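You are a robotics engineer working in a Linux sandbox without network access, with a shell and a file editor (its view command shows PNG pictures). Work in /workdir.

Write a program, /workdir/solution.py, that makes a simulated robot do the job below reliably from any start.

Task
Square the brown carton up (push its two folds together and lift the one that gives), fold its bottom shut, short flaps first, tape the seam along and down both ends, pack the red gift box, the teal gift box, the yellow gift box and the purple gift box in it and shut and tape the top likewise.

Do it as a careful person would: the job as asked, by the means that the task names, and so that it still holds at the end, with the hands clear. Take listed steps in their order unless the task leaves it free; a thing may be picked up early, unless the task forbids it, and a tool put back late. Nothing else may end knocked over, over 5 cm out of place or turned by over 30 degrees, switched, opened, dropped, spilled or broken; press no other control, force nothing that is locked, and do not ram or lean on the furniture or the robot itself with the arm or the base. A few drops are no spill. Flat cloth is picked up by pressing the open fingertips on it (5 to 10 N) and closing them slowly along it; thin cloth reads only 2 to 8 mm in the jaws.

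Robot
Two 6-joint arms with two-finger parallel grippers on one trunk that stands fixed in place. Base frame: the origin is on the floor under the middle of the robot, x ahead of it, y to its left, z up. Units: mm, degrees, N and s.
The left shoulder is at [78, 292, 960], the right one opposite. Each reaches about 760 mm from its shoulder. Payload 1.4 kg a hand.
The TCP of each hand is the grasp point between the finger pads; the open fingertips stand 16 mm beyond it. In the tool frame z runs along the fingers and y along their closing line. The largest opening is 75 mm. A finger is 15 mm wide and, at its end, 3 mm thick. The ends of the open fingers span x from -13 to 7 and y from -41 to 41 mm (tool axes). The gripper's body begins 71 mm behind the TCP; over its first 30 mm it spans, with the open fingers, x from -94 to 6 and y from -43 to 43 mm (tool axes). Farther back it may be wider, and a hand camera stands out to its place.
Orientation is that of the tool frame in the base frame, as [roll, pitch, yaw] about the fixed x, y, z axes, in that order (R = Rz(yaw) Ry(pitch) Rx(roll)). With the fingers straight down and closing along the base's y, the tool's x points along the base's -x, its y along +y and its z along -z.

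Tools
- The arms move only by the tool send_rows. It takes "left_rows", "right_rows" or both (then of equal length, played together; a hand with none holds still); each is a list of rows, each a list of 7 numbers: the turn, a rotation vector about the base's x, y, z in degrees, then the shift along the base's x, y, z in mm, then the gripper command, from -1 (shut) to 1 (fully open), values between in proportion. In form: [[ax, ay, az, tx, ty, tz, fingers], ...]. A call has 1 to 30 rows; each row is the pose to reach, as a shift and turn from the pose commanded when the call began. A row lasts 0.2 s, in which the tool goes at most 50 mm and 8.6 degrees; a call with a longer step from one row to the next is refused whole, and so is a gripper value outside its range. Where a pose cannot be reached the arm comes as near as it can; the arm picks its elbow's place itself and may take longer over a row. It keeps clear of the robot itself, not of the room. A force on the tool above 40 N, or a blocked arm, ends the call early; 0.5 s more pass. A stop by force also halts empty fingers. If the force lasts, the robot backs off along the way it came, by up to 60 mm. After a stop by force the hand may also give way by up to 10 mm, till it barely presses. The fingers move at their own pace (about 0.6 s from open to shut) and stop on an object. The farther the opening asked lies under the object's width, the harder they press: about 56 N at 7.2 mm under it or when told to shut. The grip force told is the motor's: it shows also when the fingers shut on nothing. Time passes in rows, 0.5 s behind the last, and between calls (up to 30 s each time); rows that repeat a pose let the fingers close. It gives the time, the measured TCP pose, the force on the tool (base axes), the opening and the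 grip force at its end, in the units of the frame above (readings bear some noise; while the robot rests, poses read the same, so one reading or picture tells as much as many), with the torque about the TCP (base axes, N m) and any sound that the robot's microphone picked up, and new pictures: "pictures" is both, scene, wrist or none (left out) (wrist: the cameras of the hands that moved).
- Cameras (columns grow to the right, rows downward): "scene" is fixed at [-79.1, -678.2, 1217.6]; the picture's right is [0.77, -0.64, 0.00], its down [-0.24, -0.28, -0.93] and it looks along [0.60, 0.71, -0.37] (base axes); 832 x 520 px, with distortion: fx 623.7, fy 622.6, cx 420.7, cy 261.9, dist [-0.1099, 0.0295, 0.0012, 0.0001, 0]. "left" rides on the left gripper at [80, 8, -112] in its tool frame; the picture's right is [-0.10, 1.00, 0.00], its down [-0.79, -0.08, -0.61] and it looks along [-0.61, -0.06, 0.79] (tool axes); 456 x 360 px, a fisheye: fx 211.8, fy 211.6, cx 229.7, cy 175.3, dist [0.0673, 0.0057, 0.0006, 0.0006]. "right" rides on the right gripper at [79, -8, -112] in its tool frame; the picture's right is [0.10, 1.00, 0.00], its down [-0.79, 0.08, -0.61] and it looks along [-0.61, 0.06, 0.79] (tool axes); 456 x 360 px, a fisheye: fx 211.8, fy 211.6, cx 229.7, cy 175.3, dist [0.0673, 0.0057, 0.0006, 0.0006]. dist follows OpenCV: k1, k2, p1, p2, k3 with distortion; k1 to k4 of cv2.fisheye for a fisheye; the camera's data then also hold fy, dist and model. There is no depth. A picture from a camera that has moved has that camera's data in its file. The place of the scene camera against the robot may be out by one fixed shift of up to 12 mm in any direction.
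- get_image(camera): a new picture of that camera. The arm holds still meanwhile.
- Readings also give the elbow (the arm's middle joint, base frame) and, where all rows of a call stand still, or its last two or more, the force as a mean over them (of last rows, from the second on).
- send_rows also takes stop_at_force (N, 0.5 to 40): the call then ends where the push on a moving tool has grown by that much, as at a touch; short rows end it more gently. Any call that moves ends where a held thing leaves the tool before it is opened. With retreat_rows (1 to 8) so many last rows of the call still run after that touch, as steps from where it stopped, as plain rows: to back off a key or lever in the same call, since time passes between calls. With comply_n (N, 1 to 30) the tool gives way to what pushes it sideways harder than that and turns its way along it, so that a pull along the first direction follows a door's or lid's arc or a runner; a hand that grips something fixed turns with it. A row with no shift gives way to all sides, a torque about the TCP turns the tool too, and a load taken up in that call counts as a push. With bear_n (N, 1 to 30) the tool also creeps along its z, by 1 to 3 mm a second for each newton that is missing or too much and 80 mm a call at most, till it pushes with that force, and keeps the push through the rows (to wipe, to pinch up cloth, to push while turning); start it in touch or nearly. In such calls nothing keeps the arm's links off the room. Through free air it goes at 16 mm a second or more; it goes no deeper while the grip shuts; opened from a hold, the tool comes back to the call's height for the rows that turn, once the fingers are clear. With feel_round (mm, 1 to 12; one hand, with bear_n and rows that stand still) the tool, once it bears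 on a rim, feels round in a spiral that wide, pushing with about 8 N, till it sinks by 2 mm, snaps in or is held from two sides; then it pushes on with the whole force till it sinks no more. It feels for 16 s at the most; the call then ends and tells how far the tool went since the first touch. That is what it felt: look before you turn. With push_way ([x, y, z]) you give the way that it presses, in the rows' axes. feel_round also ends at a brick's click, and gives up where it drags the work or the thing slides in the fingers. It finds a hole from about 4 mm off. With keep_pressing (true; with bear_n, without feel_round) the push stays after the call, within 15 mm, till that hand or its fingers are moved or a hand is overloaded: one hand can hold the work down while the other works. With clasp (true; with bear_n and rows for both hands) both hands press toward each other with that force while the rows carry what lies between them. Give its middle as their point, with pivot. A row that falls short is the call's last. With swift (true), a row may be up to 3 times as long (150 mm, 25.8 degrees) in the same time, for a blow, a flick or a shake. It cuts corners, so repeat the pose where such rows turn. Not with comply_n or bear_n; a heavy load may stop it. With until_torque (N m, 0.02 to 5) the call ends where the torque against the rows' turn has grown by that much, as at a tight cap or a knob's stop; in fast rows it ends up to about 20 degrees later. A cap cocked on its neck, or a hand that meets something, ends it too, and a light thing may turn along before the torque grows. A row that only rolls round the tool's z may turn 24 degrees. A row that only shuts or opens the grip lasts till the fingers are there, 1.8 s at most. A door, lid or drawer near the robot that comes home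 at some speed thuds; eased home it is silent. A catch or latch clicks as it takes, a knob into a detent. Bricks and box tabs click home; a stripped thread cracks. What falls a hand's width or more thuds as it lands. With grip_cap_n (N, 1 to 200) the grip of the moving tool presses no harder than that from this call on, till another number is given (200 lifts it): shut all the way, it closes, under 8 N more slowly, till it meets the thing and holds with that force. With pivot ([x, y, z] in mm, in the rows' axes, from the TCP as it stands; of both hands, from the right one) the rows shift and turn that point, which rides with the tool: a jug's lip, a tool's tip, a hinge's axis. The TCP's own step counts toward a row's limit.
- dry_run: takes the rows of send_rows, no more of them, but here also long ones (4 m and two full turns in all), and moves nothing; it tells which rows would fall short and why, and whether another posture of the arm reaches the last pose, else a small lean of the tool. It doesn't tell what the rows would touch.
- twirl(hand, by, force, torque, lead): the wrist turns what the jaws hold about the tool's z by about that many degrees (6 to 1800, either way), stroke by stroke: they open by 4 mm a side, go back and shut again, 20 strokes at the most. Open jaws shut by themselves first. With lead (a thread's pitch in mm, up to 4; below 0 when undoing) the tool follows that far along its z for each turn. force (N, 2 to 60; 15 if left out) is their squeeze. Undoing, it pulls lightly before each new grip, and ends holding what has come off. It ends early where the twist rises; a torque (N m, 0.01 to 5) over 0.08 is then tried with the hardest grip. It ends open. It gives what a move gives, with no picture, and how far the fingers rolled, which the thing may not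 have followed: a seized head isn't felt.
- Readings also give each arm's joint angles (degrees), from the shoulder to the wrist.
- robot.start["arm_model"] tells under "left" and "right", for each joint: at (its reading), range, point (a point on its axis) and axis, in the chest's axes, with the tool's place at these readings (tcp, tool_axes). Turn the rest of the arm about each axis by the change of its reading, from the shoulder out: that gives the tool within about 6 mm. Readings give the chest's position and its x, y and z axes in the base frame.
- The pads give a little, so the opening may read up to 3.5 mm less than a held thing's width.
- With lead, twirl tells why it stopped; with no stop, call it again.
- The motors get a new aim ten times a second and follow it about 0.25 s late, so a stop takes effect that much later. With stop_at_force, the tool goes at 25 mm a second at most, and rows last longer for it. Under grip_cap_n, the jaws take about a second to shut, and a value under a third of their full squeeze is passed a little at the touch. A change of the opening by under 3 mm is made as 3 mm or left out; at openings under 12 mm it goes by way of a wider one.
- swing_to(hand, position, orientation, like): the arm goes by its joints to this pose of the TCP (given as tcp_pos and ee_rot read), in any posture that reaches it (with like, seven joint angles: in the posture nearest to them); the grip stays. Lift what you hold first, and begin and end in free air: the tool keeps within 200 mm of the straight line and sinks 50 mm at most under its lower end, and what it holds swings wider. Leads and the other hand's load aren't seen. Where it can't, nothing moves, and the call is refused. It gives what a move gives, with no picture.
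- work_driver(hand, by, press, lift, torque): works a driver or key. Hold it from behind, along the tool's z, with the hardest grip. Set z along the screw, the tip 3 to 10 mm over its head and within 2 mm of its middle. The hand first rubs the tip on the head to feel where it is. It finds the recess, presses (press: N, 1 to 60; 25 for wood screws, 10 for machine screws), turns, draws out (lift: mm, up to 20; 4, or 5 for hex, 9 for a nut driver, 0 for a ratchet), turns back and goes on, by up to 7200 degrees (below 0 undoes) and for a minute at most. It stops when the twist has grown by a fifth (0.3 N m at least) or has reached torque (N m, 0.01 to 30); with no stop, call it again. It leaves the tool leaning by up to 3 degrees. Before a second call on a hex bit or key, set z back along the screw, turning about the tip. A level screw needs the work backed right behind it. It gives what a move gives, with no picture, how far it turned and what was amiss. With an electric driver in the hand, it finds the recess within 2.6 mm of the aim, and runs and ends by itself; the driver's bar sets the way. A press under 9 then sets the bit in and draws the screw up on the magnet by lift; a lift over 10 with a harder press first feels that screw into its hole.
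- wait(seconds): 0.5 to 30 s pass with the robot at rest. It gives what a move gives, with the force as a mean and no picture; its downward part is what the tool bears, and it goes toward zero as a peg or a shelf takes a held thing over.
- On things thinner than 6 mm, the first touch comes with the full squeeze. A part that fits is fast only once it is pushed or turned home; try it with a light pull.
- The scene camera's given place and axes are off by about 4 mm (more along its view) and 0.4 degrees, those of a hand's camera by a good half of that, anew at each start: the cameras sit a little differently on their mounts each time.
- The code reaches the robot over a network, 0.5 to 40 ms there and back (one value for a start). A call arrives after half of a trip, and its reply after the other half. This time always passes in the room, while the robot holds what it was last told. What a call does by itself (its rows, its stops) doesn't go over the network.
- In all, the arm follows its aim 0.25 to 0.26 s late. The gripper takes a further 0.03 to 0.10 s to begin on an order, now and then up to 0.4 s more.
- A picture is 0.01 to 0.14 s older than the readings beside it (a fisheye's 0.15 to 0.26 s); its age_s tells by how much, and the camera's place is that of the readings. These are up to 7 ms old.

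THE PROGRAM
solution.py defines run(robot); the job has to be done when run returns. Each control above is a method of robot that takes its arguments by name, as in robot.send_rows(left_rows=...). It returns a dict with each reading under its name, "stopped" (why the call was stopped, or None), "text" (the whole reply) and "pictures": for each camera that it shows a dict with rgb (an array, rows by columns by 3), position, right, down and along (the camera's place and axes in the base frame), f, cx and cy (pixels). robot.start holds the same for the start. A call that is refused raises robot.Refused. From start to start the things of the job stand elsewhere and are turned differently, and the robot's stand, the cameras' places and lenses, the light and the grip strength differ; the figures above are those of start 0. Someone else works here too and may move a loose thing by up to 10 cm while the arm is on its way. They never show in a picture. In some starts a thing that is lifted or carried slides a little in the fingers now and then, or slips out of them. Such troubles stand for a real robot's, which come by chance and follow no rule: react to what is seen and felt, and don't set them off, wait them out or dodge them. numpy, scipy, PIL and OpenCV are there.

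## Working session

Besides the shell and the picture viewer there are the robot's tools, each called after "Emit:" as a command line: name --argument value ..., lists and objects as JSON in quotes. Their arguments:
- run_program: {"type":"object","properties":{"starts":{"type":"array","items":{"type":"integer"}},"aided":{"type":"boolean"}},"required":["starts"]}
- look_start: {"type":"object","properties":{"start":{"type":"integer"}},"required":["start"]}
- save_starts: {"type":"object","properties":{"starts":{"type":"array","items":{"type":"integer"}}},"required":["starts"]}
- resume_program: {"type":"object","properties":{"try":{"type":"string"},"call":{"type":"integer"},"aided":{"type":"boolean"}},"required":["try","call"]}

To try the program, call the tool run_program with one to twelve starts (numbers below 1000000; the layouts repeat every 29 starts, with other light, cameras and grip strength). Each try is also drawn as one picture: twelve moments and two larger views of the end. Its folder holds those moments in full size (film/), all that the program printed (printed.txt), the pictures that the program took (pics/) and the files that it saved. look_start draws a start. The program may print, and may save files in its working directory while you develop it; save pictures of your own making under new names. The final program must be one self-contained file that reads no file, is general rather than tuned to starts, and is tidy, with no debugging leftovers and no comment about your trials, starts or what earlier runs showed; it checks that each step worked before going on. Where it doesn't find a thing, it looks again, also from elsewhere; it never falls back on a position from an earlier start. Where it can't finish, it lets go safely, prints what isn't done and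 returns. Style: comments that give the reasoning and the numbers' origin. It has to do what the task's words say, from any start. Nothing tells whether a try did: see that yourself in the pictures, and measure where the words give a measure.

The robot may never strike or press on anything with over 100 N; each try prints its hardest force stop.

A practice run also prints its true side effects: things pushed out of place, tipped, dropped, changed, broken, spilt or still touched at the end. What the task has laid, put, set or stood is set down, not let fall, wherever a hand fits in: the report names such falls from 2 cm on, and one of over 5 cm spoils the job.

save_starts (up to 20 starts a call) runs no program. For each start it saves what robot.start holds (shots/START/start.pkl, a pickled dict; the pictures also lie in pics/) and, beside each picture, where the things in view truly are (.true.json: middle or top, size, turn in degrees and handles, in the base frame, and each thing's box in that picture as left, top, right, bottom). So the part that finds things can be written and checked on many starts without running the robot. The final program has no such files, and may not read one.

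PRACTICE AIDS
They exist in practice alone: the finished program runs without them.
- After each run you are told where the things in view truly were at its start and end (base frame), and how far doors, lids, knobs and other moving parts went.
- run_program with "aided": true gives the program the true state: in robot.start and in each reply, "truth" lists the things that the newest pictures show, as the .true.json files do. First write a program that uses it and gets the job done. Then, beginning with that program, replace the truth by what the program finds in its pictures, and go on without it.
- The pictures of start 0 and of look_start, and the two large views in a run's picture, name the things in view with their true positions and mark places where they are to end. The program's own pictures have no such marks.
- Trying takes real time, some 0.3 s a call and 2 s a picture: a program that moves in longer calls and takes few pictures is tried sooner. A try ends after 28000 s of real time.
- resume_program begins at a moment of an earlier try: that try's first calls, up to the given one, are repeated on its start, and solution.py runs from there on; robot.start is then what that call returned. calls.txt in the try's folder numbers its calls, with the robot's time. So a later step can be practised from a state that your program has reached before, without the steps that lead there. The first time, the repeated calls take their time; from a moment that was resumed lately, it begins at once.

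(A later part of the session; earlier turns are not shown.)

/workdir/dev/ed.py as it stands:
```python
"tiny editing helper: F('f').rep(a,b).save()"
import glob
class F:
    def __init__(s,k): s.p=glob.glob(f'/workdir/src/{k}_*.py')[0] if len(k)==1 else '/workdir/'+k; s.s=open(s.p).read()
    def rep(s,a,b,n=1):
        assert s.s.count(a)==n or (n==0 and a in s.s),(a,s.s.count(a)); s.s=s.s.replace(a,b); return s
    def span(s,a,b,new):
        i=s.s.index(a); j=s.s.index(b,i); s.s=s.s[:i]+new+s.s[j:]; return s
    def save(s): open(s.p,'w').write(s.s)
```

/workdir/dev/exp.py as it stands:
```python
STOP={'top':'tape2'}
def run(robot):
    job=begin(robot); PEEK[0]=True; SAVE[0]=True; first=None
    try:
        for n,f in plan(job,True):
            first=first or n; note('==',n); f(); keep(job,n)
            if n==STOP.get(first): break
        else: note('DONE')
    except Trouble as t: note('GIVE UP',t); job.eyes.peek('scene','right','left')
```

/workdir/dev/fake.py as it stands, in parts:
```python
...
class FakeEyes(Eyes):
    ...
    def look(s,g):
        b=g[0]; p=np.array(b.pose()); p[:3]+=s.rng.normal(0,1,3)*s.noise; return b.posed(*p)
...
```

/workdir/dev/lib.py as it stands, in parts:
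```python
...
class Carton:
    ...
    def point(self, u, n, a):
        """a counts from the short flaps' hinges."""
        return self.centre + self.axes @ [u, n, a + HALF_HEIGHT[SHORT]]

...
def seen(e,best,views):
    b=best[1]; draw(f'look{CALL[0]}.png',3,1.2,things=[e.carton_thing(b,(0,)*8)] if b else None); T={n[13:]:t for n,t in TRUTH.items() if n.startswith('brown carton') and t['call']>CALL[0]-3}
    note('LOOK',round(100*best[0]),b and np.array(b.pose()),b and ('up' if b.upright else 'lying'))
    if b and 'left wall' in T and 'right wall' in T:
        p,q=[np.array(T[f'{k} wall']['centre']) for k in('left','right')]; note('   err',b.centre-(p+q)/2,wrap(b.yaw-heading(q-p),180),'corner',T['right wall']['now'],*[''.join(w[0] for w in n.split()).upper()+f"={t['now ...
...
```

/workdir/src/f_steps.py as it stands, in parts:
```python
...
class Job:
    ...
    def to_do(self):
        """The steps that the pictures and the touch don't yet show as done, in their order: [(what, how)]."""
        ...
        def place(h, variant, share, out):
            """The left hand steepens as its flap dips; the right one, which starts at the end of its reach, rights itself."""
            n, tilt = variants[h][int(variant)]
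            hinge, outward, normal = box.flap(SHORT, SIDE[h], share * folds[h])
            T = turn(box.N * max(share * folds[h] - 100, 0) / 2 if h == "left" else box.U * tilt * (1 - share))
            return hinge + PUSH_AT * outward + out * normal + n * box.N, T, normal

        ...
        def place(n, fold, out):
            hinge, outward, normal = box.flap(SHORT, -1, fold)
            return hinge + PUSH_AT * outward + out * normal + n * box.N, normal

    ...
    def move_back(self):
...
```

```bash
cd /workdir; sed -n 1,119p src/a_geometry.py; cat dev/build.py
```

```text
from collections import Counter, namedtuple
from functools import lru_cache, partial
from itertools import product

import cv2
import numpy as np
from scipy.optimize import least_squares  # DEV
from scipy.spatial.transform import Rotation

# ---------------------------------------------------------------- geometry (mm, degrees, N)

X, Y, Z = np.eye(3)
ZERO = np.zeros(3)
TABLE = 740.0


class Trouble(Exception):
    """A step did not go as planned."""


def sind(a):
    return np.sin(np.radians(a))


def cosd(a):
    return np.cos(np.radians(a))


def norm(v):
    return np.linalg.norm(v, axis=-1)


def unit(v):
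    v = np.asarray(v, float)
    return v / norm(v)[..., None]


def wrap(a, period=360):
    return (a + period / 2) % period - period / 2


def angle(a, b):
    return np.degrees(np.arccos(np.clip((unit(a) * unit(b)).sum(-1), -1, 1)))


def heading(v):
    return np.degrees(np.arctan2(v[1], v[0]))


def turn(rotvec):
    return Rotation.from_rotvec(rotvec, degrees=True).as_matrix()


def rotvec(R):
    return Rotation.from_matrix(R).as_rotvec(degrees=True)


def about(axis, a):
    """Turn about the base's axis number 0, 1 or 2; a may be an array."""
    i, j = (axis + 1) % 3, (axis + 2) % 3
    R = np.zeros(np.shape(a) + (3, 3))
    R[..., axis, axis] = 1
    R[..., i, i] = R[..., j, j] = cosd(a)
    R[..., j, i], R[..., i, j] = sind(a), -sind(a)
    return R


def yawed(a):
    return about(2, a)


def frame(z, x):
    """The orientation with this z axis whose x axis comes nearest to x."""
    z = unit(z)
    x = unit(x - z * np.dot(x, z))
    return np.array([x, np.cross(z, x), z]).T


def between(a, b, f):
    return a + (b - a) * f


def ease(f):
    f = np.clip(f, 0, 1)
    return f * f * (3 - 2 * f)


def shortfall(value, want):
    return np.maximum(0, want - value) ** 2


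def apart(p, yaw, q, other_yaw):
    """How much two places differ, with a degree counting as 3 mm."""
    return max(norm(p[:2] - q[:2]), 3 * abs(wrap(yaw - other_yaw)))


class Guess:
    """Numbers to be fitted to pictures, believed to lie within `spread` of where they start."""

    def __init__(self, value, spread):
        self.value, self.mean, self.spread = (np.array(v, float) for v in (value, value, spread))


class Block:
    """A cuboid, for keeping clear of things."""

    def __init__(self, centre, axes, size):
        self.centre, self.axes, self.half = np.array(centre, float), axes, np.array(size) / 2
        self.top = self.centre[2] + np.abs(axes[2]) @ self.half

    def distance(self, columns):
        centre, axes, half = (v.astype(columns.dtype) for v in (self.centre, self.axes, self.half))
        d = np.abs(axes.T @ (columns - centre[:, None])) - half[:, None]
        return np.sqrt((np.maximum(d, 0) ** 2).sum(0)) + np.minimum(d.max(0), 0)


# ---------------------------------------------------------------- the arms' model

# Links and ranges as robot.start["arm_model"] gives them; its third joint is a dummy.
"build.py [final|dev] : concatenates src/*.py (and dev/harness.py + dev/exp.py) into solution.py"
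import sys,glob,re
mode=sys.argv[1] if len(sys.argv)>1 else 'dev'
src='\n\n'.join(open(f).read() for f in sorted(glob.glob('/workdir/src/[a-z]_*.py')))
if mode=='final':
    src='\n'.join(l for l in src.split('\n') if not l.rstrip().endswith('# DEV'))
    open('/workdir/solution.py','w').write(src)
else:
    open('/workdir/dev/lib.py','w').write("import os\nos.environ['OMP_NUM_THREADS']=os.environ['OPENBLAS_NUM_THREADS']='1'\n"+src+'\n\n'+open('/workdir/dev/harness.py').read())
    open('/workdir/solution.py','w').write(open('/workdir/dev/lib.py').read()+'\n\n'+open('/workdir/dev/exp.py').read())
```

```bash
cd /workdir/dev; python3 - <<'E'
from ed import F
F('a').rep('''from collections import Counter, namedtuple
''','''"""Squares a flat carton up, folds and tapes its bottom, packs four gift boxes, and shuts and tapes its top.

The arms are soft and their readings are off by degrees. So the program first calibrates arms and
cameras on pictures of the flat carton, and then works with its own model of the arms, in true
coordinates. Things are found by fitting the outlines of cuboids to the pictures.

Job.to_do() tells from the last look which step is next. Each step chooses its hands' orientations
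for the places as they are, checks its grips and contacts, and is followed by a new look. After
trouble the hands back off and put down what they carry, and the job goes on from what is seen.

Sizes of things are measured in pictures, and forces and springback on the things themselves.
"""

from collections import Counter, namedtuple
''').save()
F('f').rep('''            return carton.point(0, 0, -30), spin, carton''','''            return carton.point(0, -50, -30), spin, carton''').rep('''    def move_back(self):
''','''    def move_back(self):
        """Slide the standing carton to its place. Clasped near the robot's side, it is in reach even if it has turned away."""
''').save()
E
python3 build.py; rm -rf snap/*; export OMP_NUM_THREADS=1; time python3 all.py 3,4,12,21 | cut -c1-700
```

```text
3 [949s cpu66] long:ol1-7
4 [986s cpu64] tape:gap6
12 [959s cpu70] long:ol1-8
21 [974s cpu62] open2:mr-2
real	2m17.181s
user	4m15.805s
sys	0m6.465s
```

Emit:
run_program --starts '[228,207,224,227,206,178,232,233,238,249,250,259]' --aided true

```text
start 228: the program ran to its end; ended at 1222 s after 678 calls; force stops 0; side effects: none; picture: runs/100_start228/film.png
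truly, at the start (base frame, mm): red gift box middle [452.0, 134.0, 786.0], turned -1.0 degrees; brown carton inside top [515.0, -111.0, 818.0], turned -114.0 degrees; teal gift box middle [551.0, 127.0, 786.0], turned -8.0 degrees; yellow gift box middle [459.0, 233.0, 786.0], turned -6.0 degrees; purple gift box middle [558.0, 226.0, 786.0], turned 1.0 degrees; brown carton back bottom flap middle [414.0, -231.0, 751.0], turned to 0.0 degrees (shut 90.0, open 0.0); brown carton front bottom flap middle [475.0, -94.0, 742.0], turned to 0.0 degrees (shut 90.0, open 0.0); brown carton right bottom flap middle [404.0, -265.0, 744.0], turned to -0.0 degrees (shut 90.0, open 0.0); brown carton left bottom flap middle [492.0, -63.0, 748.0], turned to 0.0 degrees (shut 90.0, open 0.0); brown carton back wall middle [496.0, -267.0, 751.0], turned to 178.0 degrees (shut 90.0, open 0.0); brown carton left wall middle [570.0, -97.0, 748.0], turned to 2.0 degrees (shut 90.0, open 0.0); gift board middle [505.0, 180.0, 744.0], turned -4.0 degrees; brown carton back top flap middle [577.0, -302.0, 751.0], turned to 0.0 degrees (shut 90.0, open 0.0); brown carton front top flap middle [637.0, -165.0, 742.0], turned to 0.0 degrees (shut 90.0, open 0.0); brown carton left top flap middle [648.0, -131.0, 748.0], turned to 0.0 degrees (shut 90.0, open 0.0)
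truly, at the end (base frame, mm): brown carton middle [545.0, -107.0, 792.0], turned -54.0 degrees; brown carton left top flap middle [440.0, -92.0, 839.0], turned to 90.0 degrees (shut 90.0, open 0.0); brown carton back top flap middle [452.0, -175.0, 843.0], turned to 90.2 degrees (shut 90.0, open 0.0); brown carton left wall middle [418.0, -61.0, 792.0], turned to 89.3 degrees (shut 90.0, open 0.0); brown carton back wall middle [421.0, -198.0, 792.0], turned to 90.7 degrees (shut 90.0, open 0.0); brown carton front top flap middle [514.0, -129.0, 843.0], turned to 90.3 degrees (shut 90.0, open 0.0); brown carton right top flap middle [526.0, -212.0, 839.0], turned to 90.0 degrees (shut 90.0, open 0.0); gift board middle [505.0, 180.0, 744.0], turned -4.0 degrees; brown carton right wall middle [549.0, -243.0, 792.0], turned to 89.3 degrees (shut 90.0, open 0.0)
truly, parts that move: brown carton back bottom flap turns from 90 (shut) to 0 (open) degrees: 0 at the start, -11.9 to 90.4 on the way, 90 at the end; brown carton front bottom flap turns from 90 (shut) to 0 (open) degrees: 0 at the start, -1.5 to 90.3 on the way, 90 at the end; brown carton right bottom flap turns from 90 (shut) to 0 (open) degrees: -0 at the start, -1 to 147.8 on the way, 89.7 at the end; brown carton left bottom flap turns from 90 (shut) to 0 (open) degrees: 0 at the start, 0 to 154.7 on the way, 89.7 at the end; brown carton back wall turns from 90 (shut) to 0 (open) degrees: 178 at the start, 45 to 178 on the way, 90.7 at the end; brown carton left wall turns from 90 (shut) to 0 (open) degrees: 2 at the start, 2 to 135 on the way, 89.3 at the end; brown carton back top flap turns from 90 (shut) to 0 (open) degrees: 0 at the start, 0 to 90.3 on the way, 90.2 at the end; brown carton front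 top flap turns from 90 (shut) to 0 (open) degrees: 0 at the start, -12.6 to 90.3 on the way, 90.3 at the end

start 207: the program ran to its end; ended at 1480 s after 807 calls; force stops 0; side effects: none; picture: runs/100_start207/film.png
truly, at the start (base frame, mm): red gift box middle [628.0, 74.0, 786.0], turned 102.0 degrees; brown carton inside top [488.0, -131.0, 818.0], turned -92.0 degrees; teal gift box middle [612.0, 173.0, 786.0], turned 95.0 degrees; yellow gift box middle [529.0, 58.0, 786.0], turned 97.0 degrees; purple gift box middle [513.0, 156.0, 786.0], turned 104.0 degrees; brown carton left bottom flap middle [450.0, -94.0, 748.0], turned to 0.0 degrees (shut 90.0, open 0.0); brown carton front bottom flap middle [444.0, -129.0, 742.0], turned to 0.0 degrees (shut 90.0, open 0.0); brown carton back bottom flap middle [438.0, -279.0, 751.0], turned to 0.0 degrees (shut 90.0, open 0.0); brown carton left wall middle [534.0, -98.0, 748.0], turned to 2.0 degrees (shut 90.0, open 0.0); brown carton right bottom flap middle [440.0, -314.0, 744.0], turned to -0.0 degrees (shut 90.0, open 0.0); gift board middle [570.0, 115.0, 744.0], turned 99.0 degrees; brown carton back wall middle [527.0, -283.0, 751.0], turned to 178.0 degrees (shut 90.0, open 0.0); brown carton right wall middle [525.0, -318.0, 744.0], turned to 2.0 degrees (shut 90.0, open 0.0); brown carton left top flap middle [619.0, -101.0, 748.0], turned to 0.0 degrees (shut 90.0, open 0.0); brown carton front top flap middle [622.0, -137.0, 742.0], turned to 0.0 degrees (shut 90.0, open 0.0); brown carton back top flap middle [615.0, -286.0, 751.0], turned to 0.0 degrees (shut 90.0, open 0.0)
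truly, at the end (base frame, mm): brown carton left top flap middle [444.0, -96.0, 839.0], turned to 89.9 degrees (shut 90.0, open 0.0); brown carton back top flap middle [453.0, -180.0, 843.0], turned to 90.2 degrees (shut 90.0, open 0.0); brown carton left wall middle [422.0, -65.0, 792.0], turned to 88.9 degrees (shut 90.0, open 0.0); brown carton back wall middle [421.0, -201.0, 792.0], turned to 91.1 degrees (shut 90.0, open 0.0); brown carton front top flap middle [516.0, -135.0, 843.0], turned to 90.3 degrees (shut 90.0, open 0.0); brown carton right top flap middle [525.0, -219.0, 839.0], turned to 90.3 degrees (shut 90.0, open 0.0); brown carton back bottom flap middle [453.0, -180.0, 742.0], turned to 90.0 degrees (shut 90.0, open 0.0); brown carton right wall middle [546.0, -251.0, 792.0], turned to 88.9 degrees (shut 90.0, open 0.0); gift board middle [570.0, 115.0, 744.0], turned 99.0 degrees
truly, parts that move: brown carton left bottom flap turns from 90 (shut) to 0 (open) degrees: 0 at the start, 0 to 148.1 on the way, 89.7 at the end; brown carton front bottom flap turns from 90 (shut) to 0 (open) degrees: 0 at the start, -1 to 90.4 on the way, 90.2 at the end; brown carton back bottom flap turns from 90 (shut) to 0 (open) degrees: 0 at the start, -9.9 to 90.4 on the way, 90 at the end; brown carton left wall turns from 90 (shut) to 0 (open) degrees: 2 at the start, 2 to 135 on the way, 88.9 at the end; brown carton right bottom flap turns from 90 (shut) to 0 (open) degrees: -0 at the start, -3.6 to 151.9 on the way, 89.7 at the end; brown carton back wall turns from 90 (shut) to 0 (open) degrees: 178 at the start, 45 to 178 on the way, 91.1 at the end; brown carton right wall turns from 90 (shut) to 0 (open) degrees: 2 at the start, 2 to 135 on the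 way, 88.9 at the end; brown carton left top flap turns from 90 (shut) to 0 (open) degrees: 0 at the start, 0 to 102.3 on the way, 89.9 at the end
Trouble: a move was cut short: right hand out of reach, approached as far as the arm can

start 224: the program ran to its end; ended at 1267 s after 685 calls; force stops 0; side effects: none; picture: runs/100_start224/film.png
truly, at the start (base frame, mm): brown carton middle [460.0, -105.0, 742.0], turned -11.0 degrees; red gift box middle [493.0, 99.0, 786.0], turned 73.0 degrees; brown carton inside top [451.0, -148.0, 818.0], turned -11.0 degrees; teal gift box middle [527.0, 193.0, 786.0], turned 66.0 degrees; yellow gift box middle [399.0, 133.0, 786.0], turned 68.0 degrees; purple gift box middle [433.0, 227.0, 786.0], turned 75.0 degrees; brown carton left wall middle [425.0, -98.0, 748.0], turned to 2.0 degrees (shut 90.0, open 0.0); brown carton left bottom flap middle [409.0, -181.0, 748.0], turned to 0.0 degrees (shut 90.0, open 0.0); gift board middle [463.0, 163.0, 744.0], turned 70.0 degrees; brown carton left top flap middle [442.0, -14.0, 748.0], turned to 0.0 degrees (shut 90.0, open 0.0); brown carton front bottom flap middle [443.0, -192.0, 742.0], turned to 0.0 degrees (shut 90.0, open 0.0); brown carton front top flap middle [477.0, -17.0, 742.0], turned to 0.0 degrees (shut 90.0, open 0.0); brown carton back wall middle [607.0, -133.0, 751.0], turned to 178.0 degrees (shut 90.0, open 0.0); brown carton back bottom flap middle [590.0, -221.0, 751.0], turned to 0.0 degrees (shut 90.0, open 0.0); brown carton back top flap middle [624.0, -46.0, 751.0], turned to 0.0 degrees (shut 90.0, open 0.0)
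truly, at the end (base frame, mm): brown carton middle [542.0, -109.0, 792.0], turned -55.0 degrees; brown carton left top flap middle [438.0, -93.0, 839.0], turned to 90.0 degrees (shut 90.0, open 0.0); brown carton back top flap middle [449.0, -177.0, 843.0], turned to 90.2 degrees (shut 90.0, open 0.0); brown carton left wall middle [415.0, -63.0, 792.0], turned to 88.8 degrees (shut 90.0, open 0.0); brown carton back wall middle [417.0, -199.0, 792.0], turned to 91.2 degrees (shut 90.0, open 0.0); brown carton front top flap middle [510.0, -131.0, 843.0], turned to 90.3 degrees (shut 90.0, open 0.0); brown carton back bottom flap middle [449.0, -177.0, 742.0], turned to 90.0 degrees (shut 90.0, open 0.0); brown carton right top flap middle [521.0, -215.0, 838.0], turned to 91.1 degrees (shut 90.0, open 0.0); gift board middle [463.0, 163.0, 744.0], turned 70.0 degrees; brown carton right wall middle [543.0, -246.0, 792.0], turned to 88.8 degrees (shut 90.0, open 0.0)
truly, parts that move: brown carton left wall turns from 90 (shut) to 0 (open) degrees: 2 at the start, 2 to 135 on the way, 88.8 at the end; brown carton left bottom flap turns from 90 (shut) to 0 (open) degrees: 0 at the start, 0 to 155.8 on the way, 89.7 at the end; brown carton left top flap turns from 90 (shut) to 0 (open) degrees: 0 at the start, 0 to 102.2 on the way, 90 at the end; brown carton front bottom flap turns from 90 (shut) to 0 (open) degrees: 0 at the start, -1 to 90.3 on the way, 90.2 at the end; brown carton front top flap turns from 90 (shut) to 0 (open) degrees: 0 at the start, -11.1 to 90.3 on the way, 90.3 at the end; brown carton back wall turns from 90 (shut) to 0 (open) degrees: 178 at the start, 45 to 178 on the way, 91.2 at the end; brown carton back bottom flap turns from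 90 (shut) to 0 (open) degrees: 0 at the start, -15.4 to 90.4 on the way, 90 at the end; brown carton back top flap turns from 90 (shut) to 0 (open) degrees: 0 at the start, 0 to 90.3 on the way, 90.2 at the end

start 227: the program ran to its end; ended at 1244 s after 679 calls; force stops 0; side effects: none; picture: runs/100_start227/film.png
truly, at the start (base frame, mm): red gift box middle [455.0, 30.0, 786.0], turned 19.0 degrees; brown carton inside top [419.0, -168.0, 818.0], turned -86.0 degrees; teal gift box middle [551.0, 57.0, 786.0], turned 12.0 degrees; yellow gift box middle [427.0, 126.0, 786.0], turned 14.0 degrees; purple gift box middle [523.0, 153.0, 786.0], turned 21.0 degrees; brown carton left bottom flap middle [377.0, -135.0, 748.0], turned to 0.0 degrees (shut 90.0, open 0.0); brown carton front bottom flap middle [375.0, -171.0, 742.0], turned to 0.0 degrees (shut 90.0, open 0.0); brown carton left wall middle [461.0, -130.0, 748.0], turned to 2.0 degrees (shut 90.0, open 0.0); gift board middle [489.0, 92.0, 744.0], turned 16.0 degrees; brown carton back bottom flap middle [384.0, -320.0, 751.0], turned to 0.0 degrees (shut 90.0, open 0.0); brown carton left top flap middle [546.0, -125.0, 748.0], turned to 0.0 degrees (shut 90.0, open 0.0); brown carton right bottom flap middle [390.0, -355.0, 744.0], turned to -0.0 degrees (shut 90.0, open 0.0); brown carton back wall middle [473.0, -315.0, 751.0], turned to 178.0 degrees (shut 90.0, open 0.0); brown carton front top flap middle [552.0, -159.0, 742.0], turned to 0.0 degrees (shut 90.0, open 0.0); brown carton right wall middle [475.0, -350.0, 744.0], turned to 2.0 degrees (shut 90.0, open 0.0)
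truly, at the end (base frame, mm): brown carton middle [551.0, -147.0, 792.0], turned -55.0 degrees; brown carton left top flap middle [447.0, -131.0, 839.0], turned to 90.0 degrees (shut 90.0, open 0.0); brown carton left wall middle [425.0, -100.0, 792.0], turned to 88.9 degrees (shut 90.0, open 0.0); brown carton back top flap middle [458.0, -215.0, 843.0], turned to 90.2 degrees (shut 90.0, open 0.0); brown carton back wall middle [426.0, -237.0, 792.0], turned to 91.1 degrees (shut 90.0, open 0.0); brown carton front top flap middle [520.0, -169.0, 843.0], turned to 90.3 degrees (shut 90.0, open 0.0); brown carton back bottom flap middle [458.0, -215.0, 742.0], turned to 90.0 degrees (shut 90.0, open 0.0); brown carton right top flap middle [530.0, -253.0, 837.0], turned to 92.9 degrees (shut 90.0, open 0.0); gift board middle [489.0, 92.0, 744.0], turned 16.0 degrees; brown carton right wall middle [552.0, -284.0, 792.0], turned to 88.9 degrees (shut 90.0, open 0.0)
truly, parts that move: brown carton left bottom flap turns from 90 (shut) to 0 (open) degrees: 0 at the start, 0 to 153.2 on the way, 89.7 at the end; brown carton front bottom flap turns from 90 (shut) to 0 (open) degrees: 0 at the start, -1.3 to 90.5 on the way, 90.3 at the end; brown carton left wall turns from 90 (shut) to 0 (open) degrees: 2 at the start, 2 to 135 on the way, 88.9 at the end; brown carton back bottom flap turns from 90 (shut) to 0 (open) degrees: 0 at the start, -11.2 to 90.4 on the way, 90 at the end; brown carton left top flap turns from 90 (shut) to 0 (open) degrees: 0 at the start, 0 to 102 on the way, 90 at the end; brown carton right bottom flap turns from 90 (shut) to 0 (open) degrees: -0 at the start, -1.9 to 152.5 on the way, 89.7 at the end; brown carton back wall turns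 from 90 (shut) to 0 (open) degrees: 178 at the start, 45 to 178 on the way, 91.1 at the end; brown carton front top flap turns from 90 (shut) to 0 (open) degrees: 0 at the start, -11.9 to 90.3 on the way, 90.3 at the end

start 206: the program ran to its end; ended at 1289 s after 729 calls; force stops 0; side effects: none; picture: runs/100_start206/film.png
truly, at the start (base frame, mm): red gift box middle [584.0, 84.0, 786.0], turned 92.0 degrees; brown carton inside top [432.0, -124.0, 818.0], turned -106.0 degrees; teal gift box middle [586.0, 184.0, 786.0], turned 84.0 degrees; yellow gift box middle [484.0, 86.0, 786.0], turned 86.0 degrees; purple gift box middle [486.0, 186.0, 786.0], turned 94.0 degrees; brown carton left bottom flap middle [403.0, -78.0, 748.0], turned to 0.0 degrees (shut 90.0, open 0.0); brown carton front bottom flap middle [389.0, -111.0, 742.0], turned to 0.0 degrees (shut 90.0, open 0.0); brown carton back bottom flap middle [347.0, -255.0, 751.0], turned to 0.0 degrees (shut 90.0, open 0.0); brown carton left wall middle [484.0, -103.0, 748.0], turned to 2.0 degrees (shut 90.0, open 0.0); brown carton right bottom flap middle [340.0, -290.0, 744.0], turned to -0.0 degrees (shut 90.0, open 0.0); brown carton back wall middle [432.0, -280.0, 751.0], turned to 178.0 degrees (shut 90.0, open 0.0); brown carton right wall middle [422.0, -314.0, 744.0], turned to 2.0 degrees (shut 90.0, open 0.0); brown carton left top flap middle [566.0, -127.0, 748.0], turned to 0.0 degrees (shut 90.0, open 0.0); brown carton front top flap middle [560.0, -161.0, 742.0], turned to 0.0 degrees (shut 90.0, open 0.0); brown carton back top flap middle [517.0, -305.0, 751.0], turned to 0.0 degrees (shut 90.0, open 0.0); gift board middle [535.0, 135.0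, 744.0], turned 88.0 degrees
truly, at the end (base frame, mm): brown carton middle [538.0, -107.0, 792.0], turned -55.0 degrees; brown carton left top flap middle [435.0, -93.0, 839.0], turned to 90.0 degrees (shut 90.0, open 0.0); brown carton back top flap middle [447.0, -178.0, 843.0], turned to 90.2 degrees (shut 90.0, open 0.0); brown carton left wall middle [412.0, -62.0, 792.0], turned to 87.9 degrees (shut 90.0, open 0.0); brown carton back wall middle [415.0, -200.0, 792.0], turned to 92.1 degrees (shut 90.0, open 0.0); brown carton front top flap middle [507.0, -129.0, 843.0], turned to 90.3 degrees (shut 90.0, open 0.0); brown carton right top flap middle [518.0, -215.0, 837.0], turned to 93.0 degrees (shut 90.0, open 0.0); brown carton back bottom flap middle [447.0, -178.0, 742.0], turned to 90.0 degrees (shut 90.0, open 0.0); brown carton right wall middle [541.0, -245.0, 792.0], turned to 87.9 degrees (shut 90.0, open 0.0); gift board middle [535.0, 135.0, 744.0], turned 88.0 degrees
truly, parts that move: brown carton left bottom flap turns from 90 (shut) to 0 (open) degrees: 0 at the start, 0 to 151.3 on the way, 89.7 at the end; brown carton front bottom flap turns from 90 (shut) to 0 (open) degrees: 0 at the start, -1 to 90.4 on the way, 90 at the end; brown carton back bottom flap turns from 90 (shut) to 0 (open) degrees: 0 at the start, -10.6 to 90.4 on the way, 90 at the end; brown carton left wall turns from 90 (shut) to 0 (open) degrees: 2 at the start, 2 to 135 on the way, 87.9 at the end; brown carton right bottom flap turns from 90 (shut) to 0 (open) degrees: -0 at the start, -0.9 to 148.4 on the way, 89.7 at the end; brown carton back wall turns from 90 (shut) to 0 (open) degrees: 178 at the start, 45 to 178 on the way, 92.1 at the end; brown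 carton right wall turns from 90 (shut) to 0 (open) degrees: 2 at the start, 2 to 135 on the way, 87.9 at the end; brown carton left top flap turns from 90 (shut) to 0 (open) degrees: 0 at the start, 0 to 101.9 on the way, 90 at the end
Trouble: not where it was: purple

start 178: the program ran to its end; ended at 1424 s after 785 calls; force stops 0; side effects: none; picture: runs/100_start178/film.png
truly, at the start (base frame, mm): red gift box middle [628.0, 74.0, 786.0], turned 102.0 degrees; brown carton inside top [488.0, -131.0, 818.0], turned -92.0 degrees; teal gift box middle [612.0, 173.0, 786.0], turned 95.0 degrees; yellow gift box middle [529.0, 58.0, 786.0], turned 97.0 degrees; purple gift box middle [513.0, 157.0, 786.0], turned 104.0 degrees; brown carton left bottom flap middle [450.0, -94.0, 748.0], turned to 0.0 degrees (shut 90.0, open 0.0); brown carton front bottom flap middle [444.0, -129.0, 742.0], turned to 0.0 degrees (shut 90.0, open 0.0); brown carton back bottom flap middle [438.0, -279.0, 751.0], turned to 0.0 degrees (shut 90.0, open 0.0); brown carton left wall middle [534.0, -98.0, 748.0], turned to 2.0 degrees (shut 90.0, open 0.0); brown carton right bottom flap middle [440.0, -314.0, 744.0], turned to -0.0 degrees (shut 90.0, open 0.0); gift board middle [570.0, 115.0, 744.0], turned 99.0 degrees; brown carton back wall middle [527.0, -282.0, 751.0], turned to 178.0 degrees (shut 90.0, open 0.0); brown carton right wall middle [525.0, -318.0, 744.0], turned to 2.0 degrees (shut 90.0, open 0.0); brown carton left top flap middle [619.0, -101.0, 748.0], turned to 0.0 degrees (shut 90.0, open 0.0); brown carton front top flap middle [622.0, -136.0, 742.0], turned to 0.0 degrees (shut 90.0, open 0.0); brown carton back top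 flap middle [616.0, -286.0, 751.0], turned to 0.0 degrees (shut 90.0, open 0.0)
truly, at the end (base frame, mm): brown carton left top flap middle [438.0, -97.0, 839.0], turned to 90.0 degrees (shut 90.0, open 0.0); brown carton back top flap middle [447.0, -182.0, 843.0], turned to 90.2 degrees (shut 90.0, open 0.0); brown carton left wall middle [415.0, -66.0, 792.0], turned to 88.6 degrees (shut 90.0, open 0.0); brown carton back wall middle [415.0, -203.0, 792.0], turned to 91.4 degrees (shut 90.0, open 0.0); brown carton front top flap middle [509.0, -135.0, 843.0], turned to 90.3 degrees (shut 90.0, open 0.0); brown carton right top flap middle [519.0, -220.0, 837.0], turned to 93.0 degrees (shut 90.0, open 0.0); brown carton back bottom flap middle [447.0, -182.0, 742.0], turned to 90.0 degrees (shut 90.0, open 0.0); brown carton right wall middle [541.0, -251.0, 792.0], turned to 88.6 degrees (shut 90.0, open 0.0); gift board middle [570.0, 115.0, 744.0], turned 99.0 degrees
truly, parts that move: brown carton left bottom flap turns from 90 (shut) to 0 (open) degrees: 0 at the start, 0 to 150.6 on the way, 89.7 at the end; brown carton front bottom flap turns from 90 (shut) to 0 (open) degrees: 0 at the start, -1.2 to 90.4 on the way, 90.2 at the end; brown carton back bottom flap turns from 90 (shut) to 0 (open) degrees: 0 at the start, -10.7 to 90.3 on the way, 90 at the end; brown carton left wall turns from 90 (shut) to 0 (open) degrees: 2 at the start, 2 to 135 on the way, 88.6 at the end; brown carton right bottom flap turns from 90 (shut) to 0 (open) degrees: -0 at the start, -3.6 to 150.5 on the way, 89.7 at the end; brown carton back wall turns from 90 (shut) to 0 (open) degrees: 178 at the start, 45 to 178 on the way, 91.4 at the end; brown carton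 right wall turns from 90 (shut) to 0 (open) degrees: 2 at the start, 2 to 135 on the way, 88.6 at the end; brown carton left top flap turns from 90 (shut) to 0 (open) degrees: 0 at the start, 0 to 102.6 on the way, 90 at the end
Trouble: not where it was: teal

start 232: the program ran to its end; ended at 1427 s after 801 calls; force stops 0; side effects: none; picture: runs/100_start232/film.png
truly, at the start (base frame, mm): red gift box middle [521.0, 204.0, 786.0], turned 104.0 degrees; brown carton inside top [415.0, -45.0, 818.0], turned -75.0 degrees; teal gift box middle [502.0, 303.0, 786.0], turned 97.0 degrees; yellow gift box middle [422.0, 186.0, 786.0], turned 99.0 degrees; purple gift box middle [404.0, 285.0, 786.0], turned 106.0 degrees; brown carton left bottom flap middle [366.0, -21.0, 748.0], turned to 0.0 degrees (shut 90.0, open 0.0); brown carton front bottom flap middle [372.0, -56.0, 742.0], turned to 0.0 degrees (shut 90.0, open 0.0); brown carton left wall middle [448.0, 1.0, 748.0], turned to 2.0 degrees (shut 90.0, open 0.0); brown carton back bottom flap middle [411.0, -201.0, 751.0], turned to 0.0 degrees (shut 90.0, open 0.0); gift board middle [462.0, 244.0, 744.0], turned 101.0 degrees; brown carton right bottom flap middle [424.0, -234.0, 744.0], turned to -0.0 degrees (shut 90.0, open 0.0); brown carton left top flap middle [530.0, 23.0, 748.0], turned to 0.0 degrees (shut 90.0, open 0.0); brown carton back wall middle [497.0, -177.0, 751.0], turned to 178.0 degrees (shut 90.0, open 0.0); brown carton front top flap middle [543.0, -10.0, 742.0], turned to 0.0 degrees (shut 90.0, open 0.0); brown carton right wall middle [506.0, -212.0, 744.0], turned to 2.0 degrees (shut 90.0, open 0.0); brown carton back top flap middle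 [583.0, -154.0, 751.0], turned to 0.0 degrees (shut 90.0, open 0.0)
truly, at the end (base frame, mm): brown carton middle [555.0, -103.0, 792.0], turned -54.0 degrees; brown carton left top flap middle [449.0, -90.0, 839.0], turned to 90.0 degrees (shut 90.0, open 0.0); brown carton back top flap middle [462.0, -172.0, 843.0], turned to 90.2 degrees (shut 90.0, open 0.0); brown carton left wall middle [426.0, -59.0, 792.0], turned to 90.1 degrees (shut 90.0, open 0.0); brown carton back wall middle [431.0, -194.0, 792.0], turned to 89.9 degrees (shut 90.0, open 0.0); brown carton front top flap middle [524.0, -126.0, 843.0], turned to 90.3 degrees (shut 90.0, open 0.0); gift board middle [462.0, 244.0, 744.0], turned 101.0 degrees; brown carton back bottom flap middle [462.0, -172.0, 742.0], turned to 90.0 degrees (shut 90.0, open 0.0); brown carton right top flap middle [537.0, -208.0, 839.0], turned to 90.8 degrees (shut 90.0, open 0.0); brown carton right wall middle [559.0, -239.0, 792.0], turned to 90.1 degrees (shut 90.0, open 0.0)
truly, parts that move: brown carton left bottom flap turns from 90 (shut) to 0 (open) degrees: 0 at the start, 0 to 154.1 on the way, 89.7 at the end; brown carton front bottom flap turns from 90 (shut) to 0 (open) degrees: 0 at the start, -0.7 to 90.4 on the way, 90.3 at the end; brown carton left wall turns from 90 (shut) to 0 (open) degrees: 2 at the start, 2 to 135 on the way, 90.1 at the end; brown carton back bottom flap turns from 90 (shut) to 0 (open) degrees: 0 at the start, -16.2 to 90.4 on the way, 90 at the end; brown carton right bottom flap turns from 90 (shut) to 0 (open) degrees: -0 at the start, -1.3 to 149.7 on the way, 89.7 at the end; brown carton left top flap turns from 90 (shut) to 0 (open) degrees: 0 at the start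, 0 to 102.8 on the way, 90 at the end; brown carton back wall turns from 90 (shut) to 0 (open) degrees: 178 at the start, 45 to 178 on the way, 89.9 at the end; brown carton front top flap turns from 90 (shut) to 0 (open) degrees: 0 at the start, -11.8 to 90.3 on the way, 90.3 at the end
Trouble: a move was cut short: right hand out of reach, approached as far as the arm can

start 233: the program ran to its end; ended at 1197 s after 652 calls; force stops 0; side effects: none; picture: runs/100_start233/film.png
truly, at the start (base frame, mm): red gift box middle [492.0, 91.0, 786.0], turned 94.0 degrees; brown carton inside top [473.0, -152.0, 818.0], turned -78.0 degrees; teal gift box middle [490.0, 191.0, 786.0], turned 87.0 degrees; yellow gift box middle [392.0, 89.0, 786.0], turned 89.0 degrees; purple gift box middle [390.0, 188.0, 786.0], turned 96.0 degrees; gift board middle [441.0, 140.0, 744.0], turned 91.0 degrees; brown carton left bottom flap middle [426.0, -126.0, 748.0], turned to 0.0 degrees (shut 90.0, open 0.0); brown carton front bottom flap middle [429.0, -161.0, 742.0], turned to 0.0 degrees (shut 90.0, open 0.0); brown carton left wall middle [509.0, -108.0, 748.0], turned to 2.0 degrees (shut 90.0, open 0.0); brown carton back bottom flap middle [461.0, -308.0, 751.0], turned to 0.0 degrees (shut 90.0, open 0.0); brown carton left top flap middle [592.0, -90.0, 748.0], turned to 0.0 degrees (shut 90.0, open 0.0); brown carton back wall middle [548.0, -289.0, 751.0], turned to 178.0 degrees (shut 90.0, open 0.0); brown carton front top flap middle [603.0, -124.0, 742.0], turned to 0.0 degrees (shut 90.0, open 0.0)
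truly, at the end (base frame, mm): brown carton middle [547.0, -115.0, 792.0], turned -56.0 degrees; brown carton left top flap middle [442.0, -98.0, 839.0], turned to 90.0 degrees (shut 90.0, open 0.0); brown carton back top flap middle [452.0, -181.0, 843.0], turned to 90.2 degrees (shut 90.0, open 0.0); brown carton left wall middle [421.0, -67.0, 792.0], turned to 89.7 degrees (shut 90.0, open 0.0); brown carton back wall middle [421.0, -203.0, 792.0], turned to 90.3 degrees (shut 90.0, open 0.0); brown carton front top flap middle [516.0, -137.0, 843.0], turned to 90.3 degrees (shut 90.0, open 0.0); gift board middle [441.0, 140.0, 744.0], turned 91.0 degrees; brown carton right top flap middle [525.0, -220.0, 838.0], turned to 91.5 degrees (shut 90.0, open 0.0); brown carton right wall middle [547.0, -252.0, 792.0], turned to 89.7 degrees (shut 90.0, open 0.0)
truly, parts that move: brown carton left bottom flap turns from 90 (shut) to 0 (open) degrees: 0 at the start, 0 to 156.8 on the way, 89.7 at the end; brown carton front bottom flap turns from 90 (shut) to 0 (open) degrees: 0 at the start, -1.1 to 90.4 on the way, 90 at the end; brown carton left wall turns from 90 (shut) to 0 (open) degrees: 2 at the start, 2 to 135 on the way, 89.7 at the end; brown carton back bottom flap turns from 90 (shut) to 0 (open) degrees: 0 at the start, -11.3 to 90.4 on the way, 90 at the end; brown carton left top flap turns from 90 (shut) to 0 (open) degrees: 0 at the start, 0 to 102 on the way, 90 at the end; brown carton back wall turns from 90 (shut) to 0 (open) degrees: 178 at the start, 45 to 178 on the way, 90.3 at the end; brown carton front top flap turns from 90 (shut) to 0 (open) degrees: 0 at the start, -12.4 to 90.3 on the way, 90.3 at the end; brown carton back top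 flap turns from 90 (shut) to 0 (open) degrees: 0 at the start, 0 to 90.3 on the way, 90.2 at the end

start 238: the program ran to its end; ended at 1172 s after 661 calls; force stops 0; side effects: none; picture: runs/100_start238/film.png
truly, at the start (base frame, mm): brown carton middle [490.0, -93.0, 742.0], turned -101.0 degrees; red gift box middle [530.0, 226.0, 786.0], turned 163.0 degrees; brown carton inside top [446.0, -85.0, 818.0], turned -101.0 degrees; teal gift box middle [436.0, 260.0, 786.0], turned 156.0 degrees; yellow gift box middle [496.0, 132.0, 786.0], turned 158.0 degrees; purple gift box middle [402.0, 166.0, 786.0], turned 165.0 degrees; gift board middle [466.0, 196.0, 744.0], turned 160.0 degrees; brown carton left bottom flap middle [413.0, -43.0, 748.0], turned to 0.0 degrees (shut 90.0, open 0.0); brown carton front bottom flap middle [403.0, -77.0, 742.0], turned to 0.0 degrees (shut 90.0, open 0.0); brown carton back bottom flap middle [375.0, -224.0, 751.0], turned to 0.0 degrees (shut 90.0, open 0.0); brown carton left wall middle [496.0, -59.0, 748.0], turned to 2.0 degrees (shut 90.0, open 0.0); brown carton back wall middle [462.0, -240.0, 751.0], turned to 178.0 degrees (shut 90.0, open 0.0); brown carton left top flap middle [580.0, -74.0, 748.0], turned to 0.0 degrees (shut 90.0, open 0.0); brown carton front top flap middle [577.0, -110.0, 742.0], turned to 0.0 degrees (shut 90.0, open 0.0); brown carton back top flap middle [549.0, -257.0, 751.0], turned to 0.0 degrees (shut 90.0, open 0.0)
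truly, at the end (base frame, mm): brown carton middle [551.0, -109.0, 792.0], turned -56.0 degrees; brown carton left top flap middle [446.0, -92.0, 839.0], turned to 90.0 degrees (shut 90.0, open 0.0); brown carton back top flap middle [455.0, -175.0, 843.0], turned to 90.2 degrees (shut 90.0, open 0.0); brown carton left wall middle [424.0, -61.0, 792.0], turned to 90.0 degrees (shut 90.0, open 0.0); brown carton back wall middle [424.0, -196.0, 792.0], turned to 90.0 degrees (shut 90.0, open 0.0); brown carton front top flap middle [519.0, -131.0, 843.0], turned to 90.3 degrees (shut 90.0, open 0.0); brown carton right top flap middle [529.0, -214.0, 837.0], turned to 92.9 degrees (shut 90.0, open 0.0); gift board middle [466.0, 196.0, 744.0], turned 160.0 degrees; brown carton right wall middle [550.0, -245.0, 792.0], turned to 90.0 degrees (shut 90.0, open 0.0)
truly, parts that move: brown carton left bottom flap turns from 90 (shut) to 0 (open) degrees: 0 at the start, 0 to 154.1 on the way, 89.7 at the end; brown carton front bottom flap turns from 90 (shut) to 0 (open) degrees: 0 at the start, -0.9 to 90.4 on the way, 90 at the end; brown carton back bottom flap turns from 90 (shut) to 0 (open) degrees: 0 at the start, -10.9 to 90.4 on the way, 90 at the end; brown carton left wall turns from 90 (shut) to 0 (open) degrees: 2 at the start, 2 to 135 on the way, 90 at the end; brown carton back wall turns from 90 (shut) to 0 (open) degrees: 178 at the start, 45 to 178 on the way, 90 at the end; brown carton left top flap turns from 90 (shut) to 0 (open) degrees: 0 at the start, 0 to 102.5 on the way, 90 at the end; brown carton front top flap turns from 90 (shut) to 0 (open) degrees: 0 at the start, -9.3 to 90.3 on the way, 90.3 at the end; brown carton back top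 flap turns from 90 (shut) to 0 (open) degrees: 0 at the start, 0 to 90.3 on the way, 90.2 at the end

start 249: the program ran to its end; ended at 1303 s after 739 calls; force stops 0; side effects: none; picture: runs/100_start249/film.png
truly, at the start (base frame, mm): red gift box middle [464.0, 45.0, 786.0], turned -1.0 degrees; brown carton inside top [452.0, -141.0, 818.0], turned -91.0 degrees; teal gift box middle [564.0, 38.0, 786.0], turned -8.0 degrees; yellow gift box middle [472.0, 145.0, 786.0], turned -6.0 degrees; purple gift box middle [571.0, 137.0, 786.0], turned 1.0 degrees; brown carton left bottom flap middle [412.0, -105.0, 748.0], turned to 0.0 degrees (shut 90.0, open 0.0); brown carton front bottom flap middle [408.0, -140.0, 742.0], turned to 0.0 degrees (shut 90.0, open 0.0); brown carton left wall middle [497.0, -106.0, 748.0], turned to 2.0 degrees (shut 90.0, open 0.0); brown carton back bottom flap middle [406.0, -290.0, 751.0], turned to 0.0 degrees (shut 90.0, open 0.0); gift board middle [518.0, 91.0, 744.0], turned -4.0 degrees; brown carton right bottom flap middle [409.0, -325.0, 744.0], turned to -0.0 degrees (shut 90.0, open 0.0); brown carton back wall middle [494.0, -291.0, 751.0], turned to 178.0 degrees (shut 90.0, open 0.0); brown carton left top flap middle [582.0, -107.0, 748.0], turned to 0.0 degrees (shut 90.0, open 0.0); brown carton front top flap middle [585.0, -143.0, 742.0], turned to 0.0 degrees (shut 90.0, open 0.0); brown carton right wall middle [494.0, -327.0, 744.0], turned to 2.0 degrees (shut 90.0, open 0.0); brown carton back top flap middle [583.0, -293.0, 751.0], turned to 0.0 degrees (shut 90.0, open 0.0)
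truly, at the end (base frame, mm): brown carton middle [549.0, -141.0, 792.0], turned -54.0 degrees; brown carton left top flap middle [444.0, -127.0, 839.0], turned to 90.0 degrees (shut 90.0, open 0.0); brown carton left wall middle [421.0, -96.0, 792.0], turned to 89.9 degrees (shut 90.0, open 0.0); brown carton back top flap middle [456.0, -209.0, 843.0], turned to 90.2 degrees (shut 90.0, open 0.0); brown carton back wall middle [425.0, -232.0, 792.0], turned to 90.1 degrees (shut 90.0, open 0.0); brown carton front top flap middle [518.0, -164.0, 843.0], turned to 90.3 degrees (shut 90.0, open 0.0); brown carton back bottom flap middle [456.0, -209.0, 742.0], turned to 90.0 degrees (shut 90.0, open 0.0); brown carton right top flap middle [531.0, -246.0, 838.0], turned to 91.5 degrees (shut 90.0, open 0.0); gift board middle [518.0, 91.0, 744.0], turned -4.0 degrees; brown carton right wall middle [553.0, -277.0, 792.0], turned to 89.9 degrees (shut 90.0, open 0.0)
truly, parts that move: brown carton left bottom flap turns from 90 (shut) to 0 (open) degrees: 0 at the start, 0 to 155.8 on the way, 89.7 at the end; brown carton front bottom flap turns from 90 (shut) to 0 (open) degrees: 0 at the start, -1 to 90.4 on the way, 90.3 at the end; brown carton left wall turns from 90 (shut) to 0 (open) degrees: 2 at the start, 2 to 135 on the way, 89.9 at the end; brown carton back bottom flap turns from 90 (shut) to 0 (open) degrees: 0 at the start, -10.9 to 90.4 on the way, 90 at the end; brown carton right bottom flap turns from 90 (shut) to 0 (open) degrees: -0 at the start, -2.2 to 147.7 on the way, 89.7 at the end; brown carton back wall turns from 90 (shut) to 0 (open) degrees: 178 at the start, 45 to 178 on the way, 90.1 at the end; brown carton left top flap turns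 from 90 (shut) to 0 (open) degrees: 0 at the start, 0 to 102.2 on the way, 90 at the end; brown carton front top flap turns from 90 (shut) to 0 (open) degrees: 0 at the start, -8.8 to 90.3 on the way, 90.3 at the end
Trouble: not where it was: gun

start 250: the program ran to its end; ended at 1262 s after 685 calls; force stops 0; side effects: none; picture: runs/100_start250/film.png
truly, at the start (base frame, mm): red gift box middle [557.0, 249.0, 786.0], turned -100.0 degrees; brown carton inside top [468.0, -95.0, 818.0], turned -83.0 degrees; teal gift box middle [534.0, 152.0, 786.0], turned -107.0 degrees; yellow gift box middle [654.0, 226.0, 786.0], turned -105.0 degrees; purple gift box middle [631.0, 128.0, 786.0], turned -98.0 degrees; brown carton left bottom flap middle [424.0, -65.0, 748.0], turned to 0.0 degrees (shut 90.0, open 0.0); brown carton front bottom flap middle [424.0, -100.0, 742.0], turned to 0.0 degrees (shut 90.0, open 0.0); brown carton back bottom flap middle [441.0, -249.0, 751.0], turned to 0.0 degrees (shut 90.0, open 0.0); brown carton left wall middle [508.0, -55.0, 748.0], turned to 2.0 degrees (shut 90.0, open 0.0); brown carton right bottom flap middle [449.0, -283.0, 744.0], turned to -0.0 degrees (shut 90.0, open 0.0); brown carton back wall middle [529.0, -239.0, 751.0], turned to 178.0 degrees (shut 90.0, open 0.0); brown carton left top flap middle [593.0, -45.0, 748.0], turned to 0.0 degrees (shut 90.0, open 0.0); brown carton right wall middle [533.0, -274.0, 744.0], turned to 2.0 degrees (shut 90.0, open 0.0); brown carton front top flap middle [600.0, -80.0, 742.0], turned to 0.0 degrees (shut 90.0, open 0.0); brown carton back top flap middle [617.0, -229.0, 751.0], turned to 0.0 degrees (shut 90.0, open 0.0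); brown carton right top flap middle [618.0, -264.0, 744.0], turned to -0.0 degrees (shut 90.0, open 0.0)
truly, at the end (base frame, mm): brown carton left top flap middle [445.0, -99.0, 839.0], turned to 90.0 degrees (shut 90.0, open 0.0); brown carton back top flap middle [455.0, -182.0, 843.0], turned to 90.2 degrees (shut 90.0, open 0.0); brown carton left wall middle [424.0, -68.0, 792.0], turned to 89.8 degrees (shut 90.0, open 0.0); brown carton back wall middle [424.0, -203.0, 792.0], turned to 90.2 degrees (shut 90.0, open 0.0); brown carton front top flap middle [519.0, -138.0, 843.0], turned to 90.3 degrees (shut 90.0, open 0.0); brown carton back bottom flap middle [455.0, -182.0, 742.0], turned to 90.0 degrees (shut 90.0, open 0.0); brown carton right top flap middle [529.0, -221.0, 838.0], turned to 91.5 degrees (shut 90.0, open 0.0); brown carton right wall middle [550.0, -252.0, 792.0], turned to 89.8 degrees (shut 90.0, open 0.0); gift board middle [594.0, 189.0, 744.0], turned -103.0 degrees
truly, parts that move: brown carton left bottom flap turns from 90 (shut) to 0 (open) degrees: 0 at the start, 0 to 151.2 on the way, 89.7 at the end; brown carton front bottom flap turns from 90 (shut) to 0 (open) degrees: 0 at the start, -1.1 to 90.5 on the way, 90.3 at the end; brown carton back bottom flap turns from 90 (shut) to 0 (open) degrees: 0 at the start, -12 to 90.4 on the way, 90 at the end; brown carton left wall turns from 90 (shut) to 0 (open) degrees: 2 at the start, 2 to 135 on the way, 89.8 at the end; brown carton right bottom flap turns from 90 (shut) to 0 (open) degrees: -0 at the start, -1.2 to 152.4 on the way, 89.7 at the end; brown carton back wall turns from 90 (shut) to 0 (open) degrees: 178 at the start, 45 to 178 on the way, 90.2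 at the end; brown carton left top flap turns from 90 (shut) to 0 (open) degrees: 0 at the start, 0 to 102 on the way, 90 at the end; brown carton right wall turns from 90 (shut) to 0 (open) degrees: 2 at the start, 2 to 135 on the way, 89.8 at the end

start 259: the program ran to its end; ended at 1307 s after 732 calls; force stops 0; side effects: none; picture: runs/100_start259/film.png
truly, at the start (base frame, mm): brown carton middle [457.0, -163.0, 742.0], turned -61.0 degrees; red gift box middle [568.0, 169.0, 786.0], turned 172.0 degrees; brown carton inside top [418.0, -185.0, 818.0], turned -61.0 degrees; teal gift box middle [470.0, 188.0, 786.0], turned 165.0 degrees; yellow gift box middle [548.0, 71.0, 786.0], turned 167.0 degrees; purple gift box middle [450.0, 90.0, 786.0], turned 174.0 degrees; brown carton left bottom flap middle [365.0, -174.0, 748.0], turned to 0.0 degrees (shut 90.0, open 0.0); brown carton front bottom flap middle [379.0, -207.0, 742.0], turned to 0.0 degrees (shut 90.0, open 0.0); brown carton left wall middle [439.0, -132.0, 748.0], turned to 2.0 degrees (shut 90.0, open 0.0); brown carton left top flap middle [513.0, -91.0, 748.0], turned to 0.0 degrees (shut 90.0, open 0.0); brown carton back bottom flap middle [453.0, -337.0, 751.0], turned to 0.0 degrees (shut 90.0, open 0.0); brown carton front top flap middle [534.0, -119.0, 742.0], turned to 0.0 degrees (shut 90.0, open 0.0); brown carton back wall middle [530.0, -294.0, 751.0], turned to 178.0 degrees (shut 90.0, open 0.0); brown carton right bottom flap middle [474.0, -366.0, 744.0], turned to -0.0 degrees (shut 90.0, open 0.0); gift board middle [509.0, 129.0, 744.0], turned 169.0 degrees; brown carton right wall middle [548.0, -324.0, 744.0], turned to 2.0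 degrees (shut 90.0, open 0.0)
truly, at the end (base frame, mm): brown carton middle [545.0, -108.0, 792.0], turned -54.0 degrees; brown carton left top flap middle [441.0, -93.0, 839.0], turned to 90.0 degrees (shut 90.0, open 0.0); brown carton back top flap middle [452.0, -177.0, 843.0], turned to 90.2 degrees (shut 90.0, open 0.0); brown carton left wall middle [418.0, -63.0, 792.0], turned to 89.3 degrees (shut 90.0, open 0.0); brown carton back wall middle [421.0, -199.0, 792.0], turned to 90.7 degrees (shut 90.0, open 0.0); brown carton front top flap middle [514.0, -130.0, 843.0], turned to 90.3 degrees (shut 90.0, open 0.0); brown carton right top flap middle [526.0, -213.0, 838.0], turned to 91.5 degrees (shut 90.0, open 0.0); brown carton back bottom flap middle [452.0, -177.0, 742.0], turned to 90.0 degrees (shut 90.0, open 0.0); gift board middle [509.0, 129.0, 744.0], turned 169.0 degrees; brown carton right wall middle [548.0, -244.0, 792.0], turned to 89.3 degrees (shut 90.0, open 0.0)
truly, parts that move: brown carton left bottom flap turns from 90 (shut) to 0 (open) degrees: 0 at the start, 0 to 151.9 on the way, 89.7 at the end; brown carton front bottom flap turns from 90 (shut) to 0 (open) degrees: 0 at the start, -0.4 to 90.4 on the way, 90.2 at the end; brown carton left wall turns from 90 (shut) to 0 (open) degrees: 2 at the start, 2 to 135 on the way, 89.3 at the end; brown carton left top flap turns from 90 (shut) to 0 (open) degrees: 0 at the start, 0 to 102.4 on the way, 90 at the end; brown carton back bottom flap turns from 90 (shut) to 0 (open) degrees: 0 at the start, -12.5 to 90.4 on the way, 90 at the end; brown carton front top flap turns from 90 (shut) to 0 (open) degrees: 0 at the start, -11.6 to 90.3 on the way, 90.3 at the end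; brown carton back wall turns from 90 (shut) to 0 (open) degrees: 178 at the start, 45 to 178 on the way, 90.7 at the end; brown carton right bottom flap turns from 90 (shut) to 0 (open) degrees: -0 at the start, -1.1 to 148.1 on the way, 89.7 at the end
Trouble: not where it was: red
```

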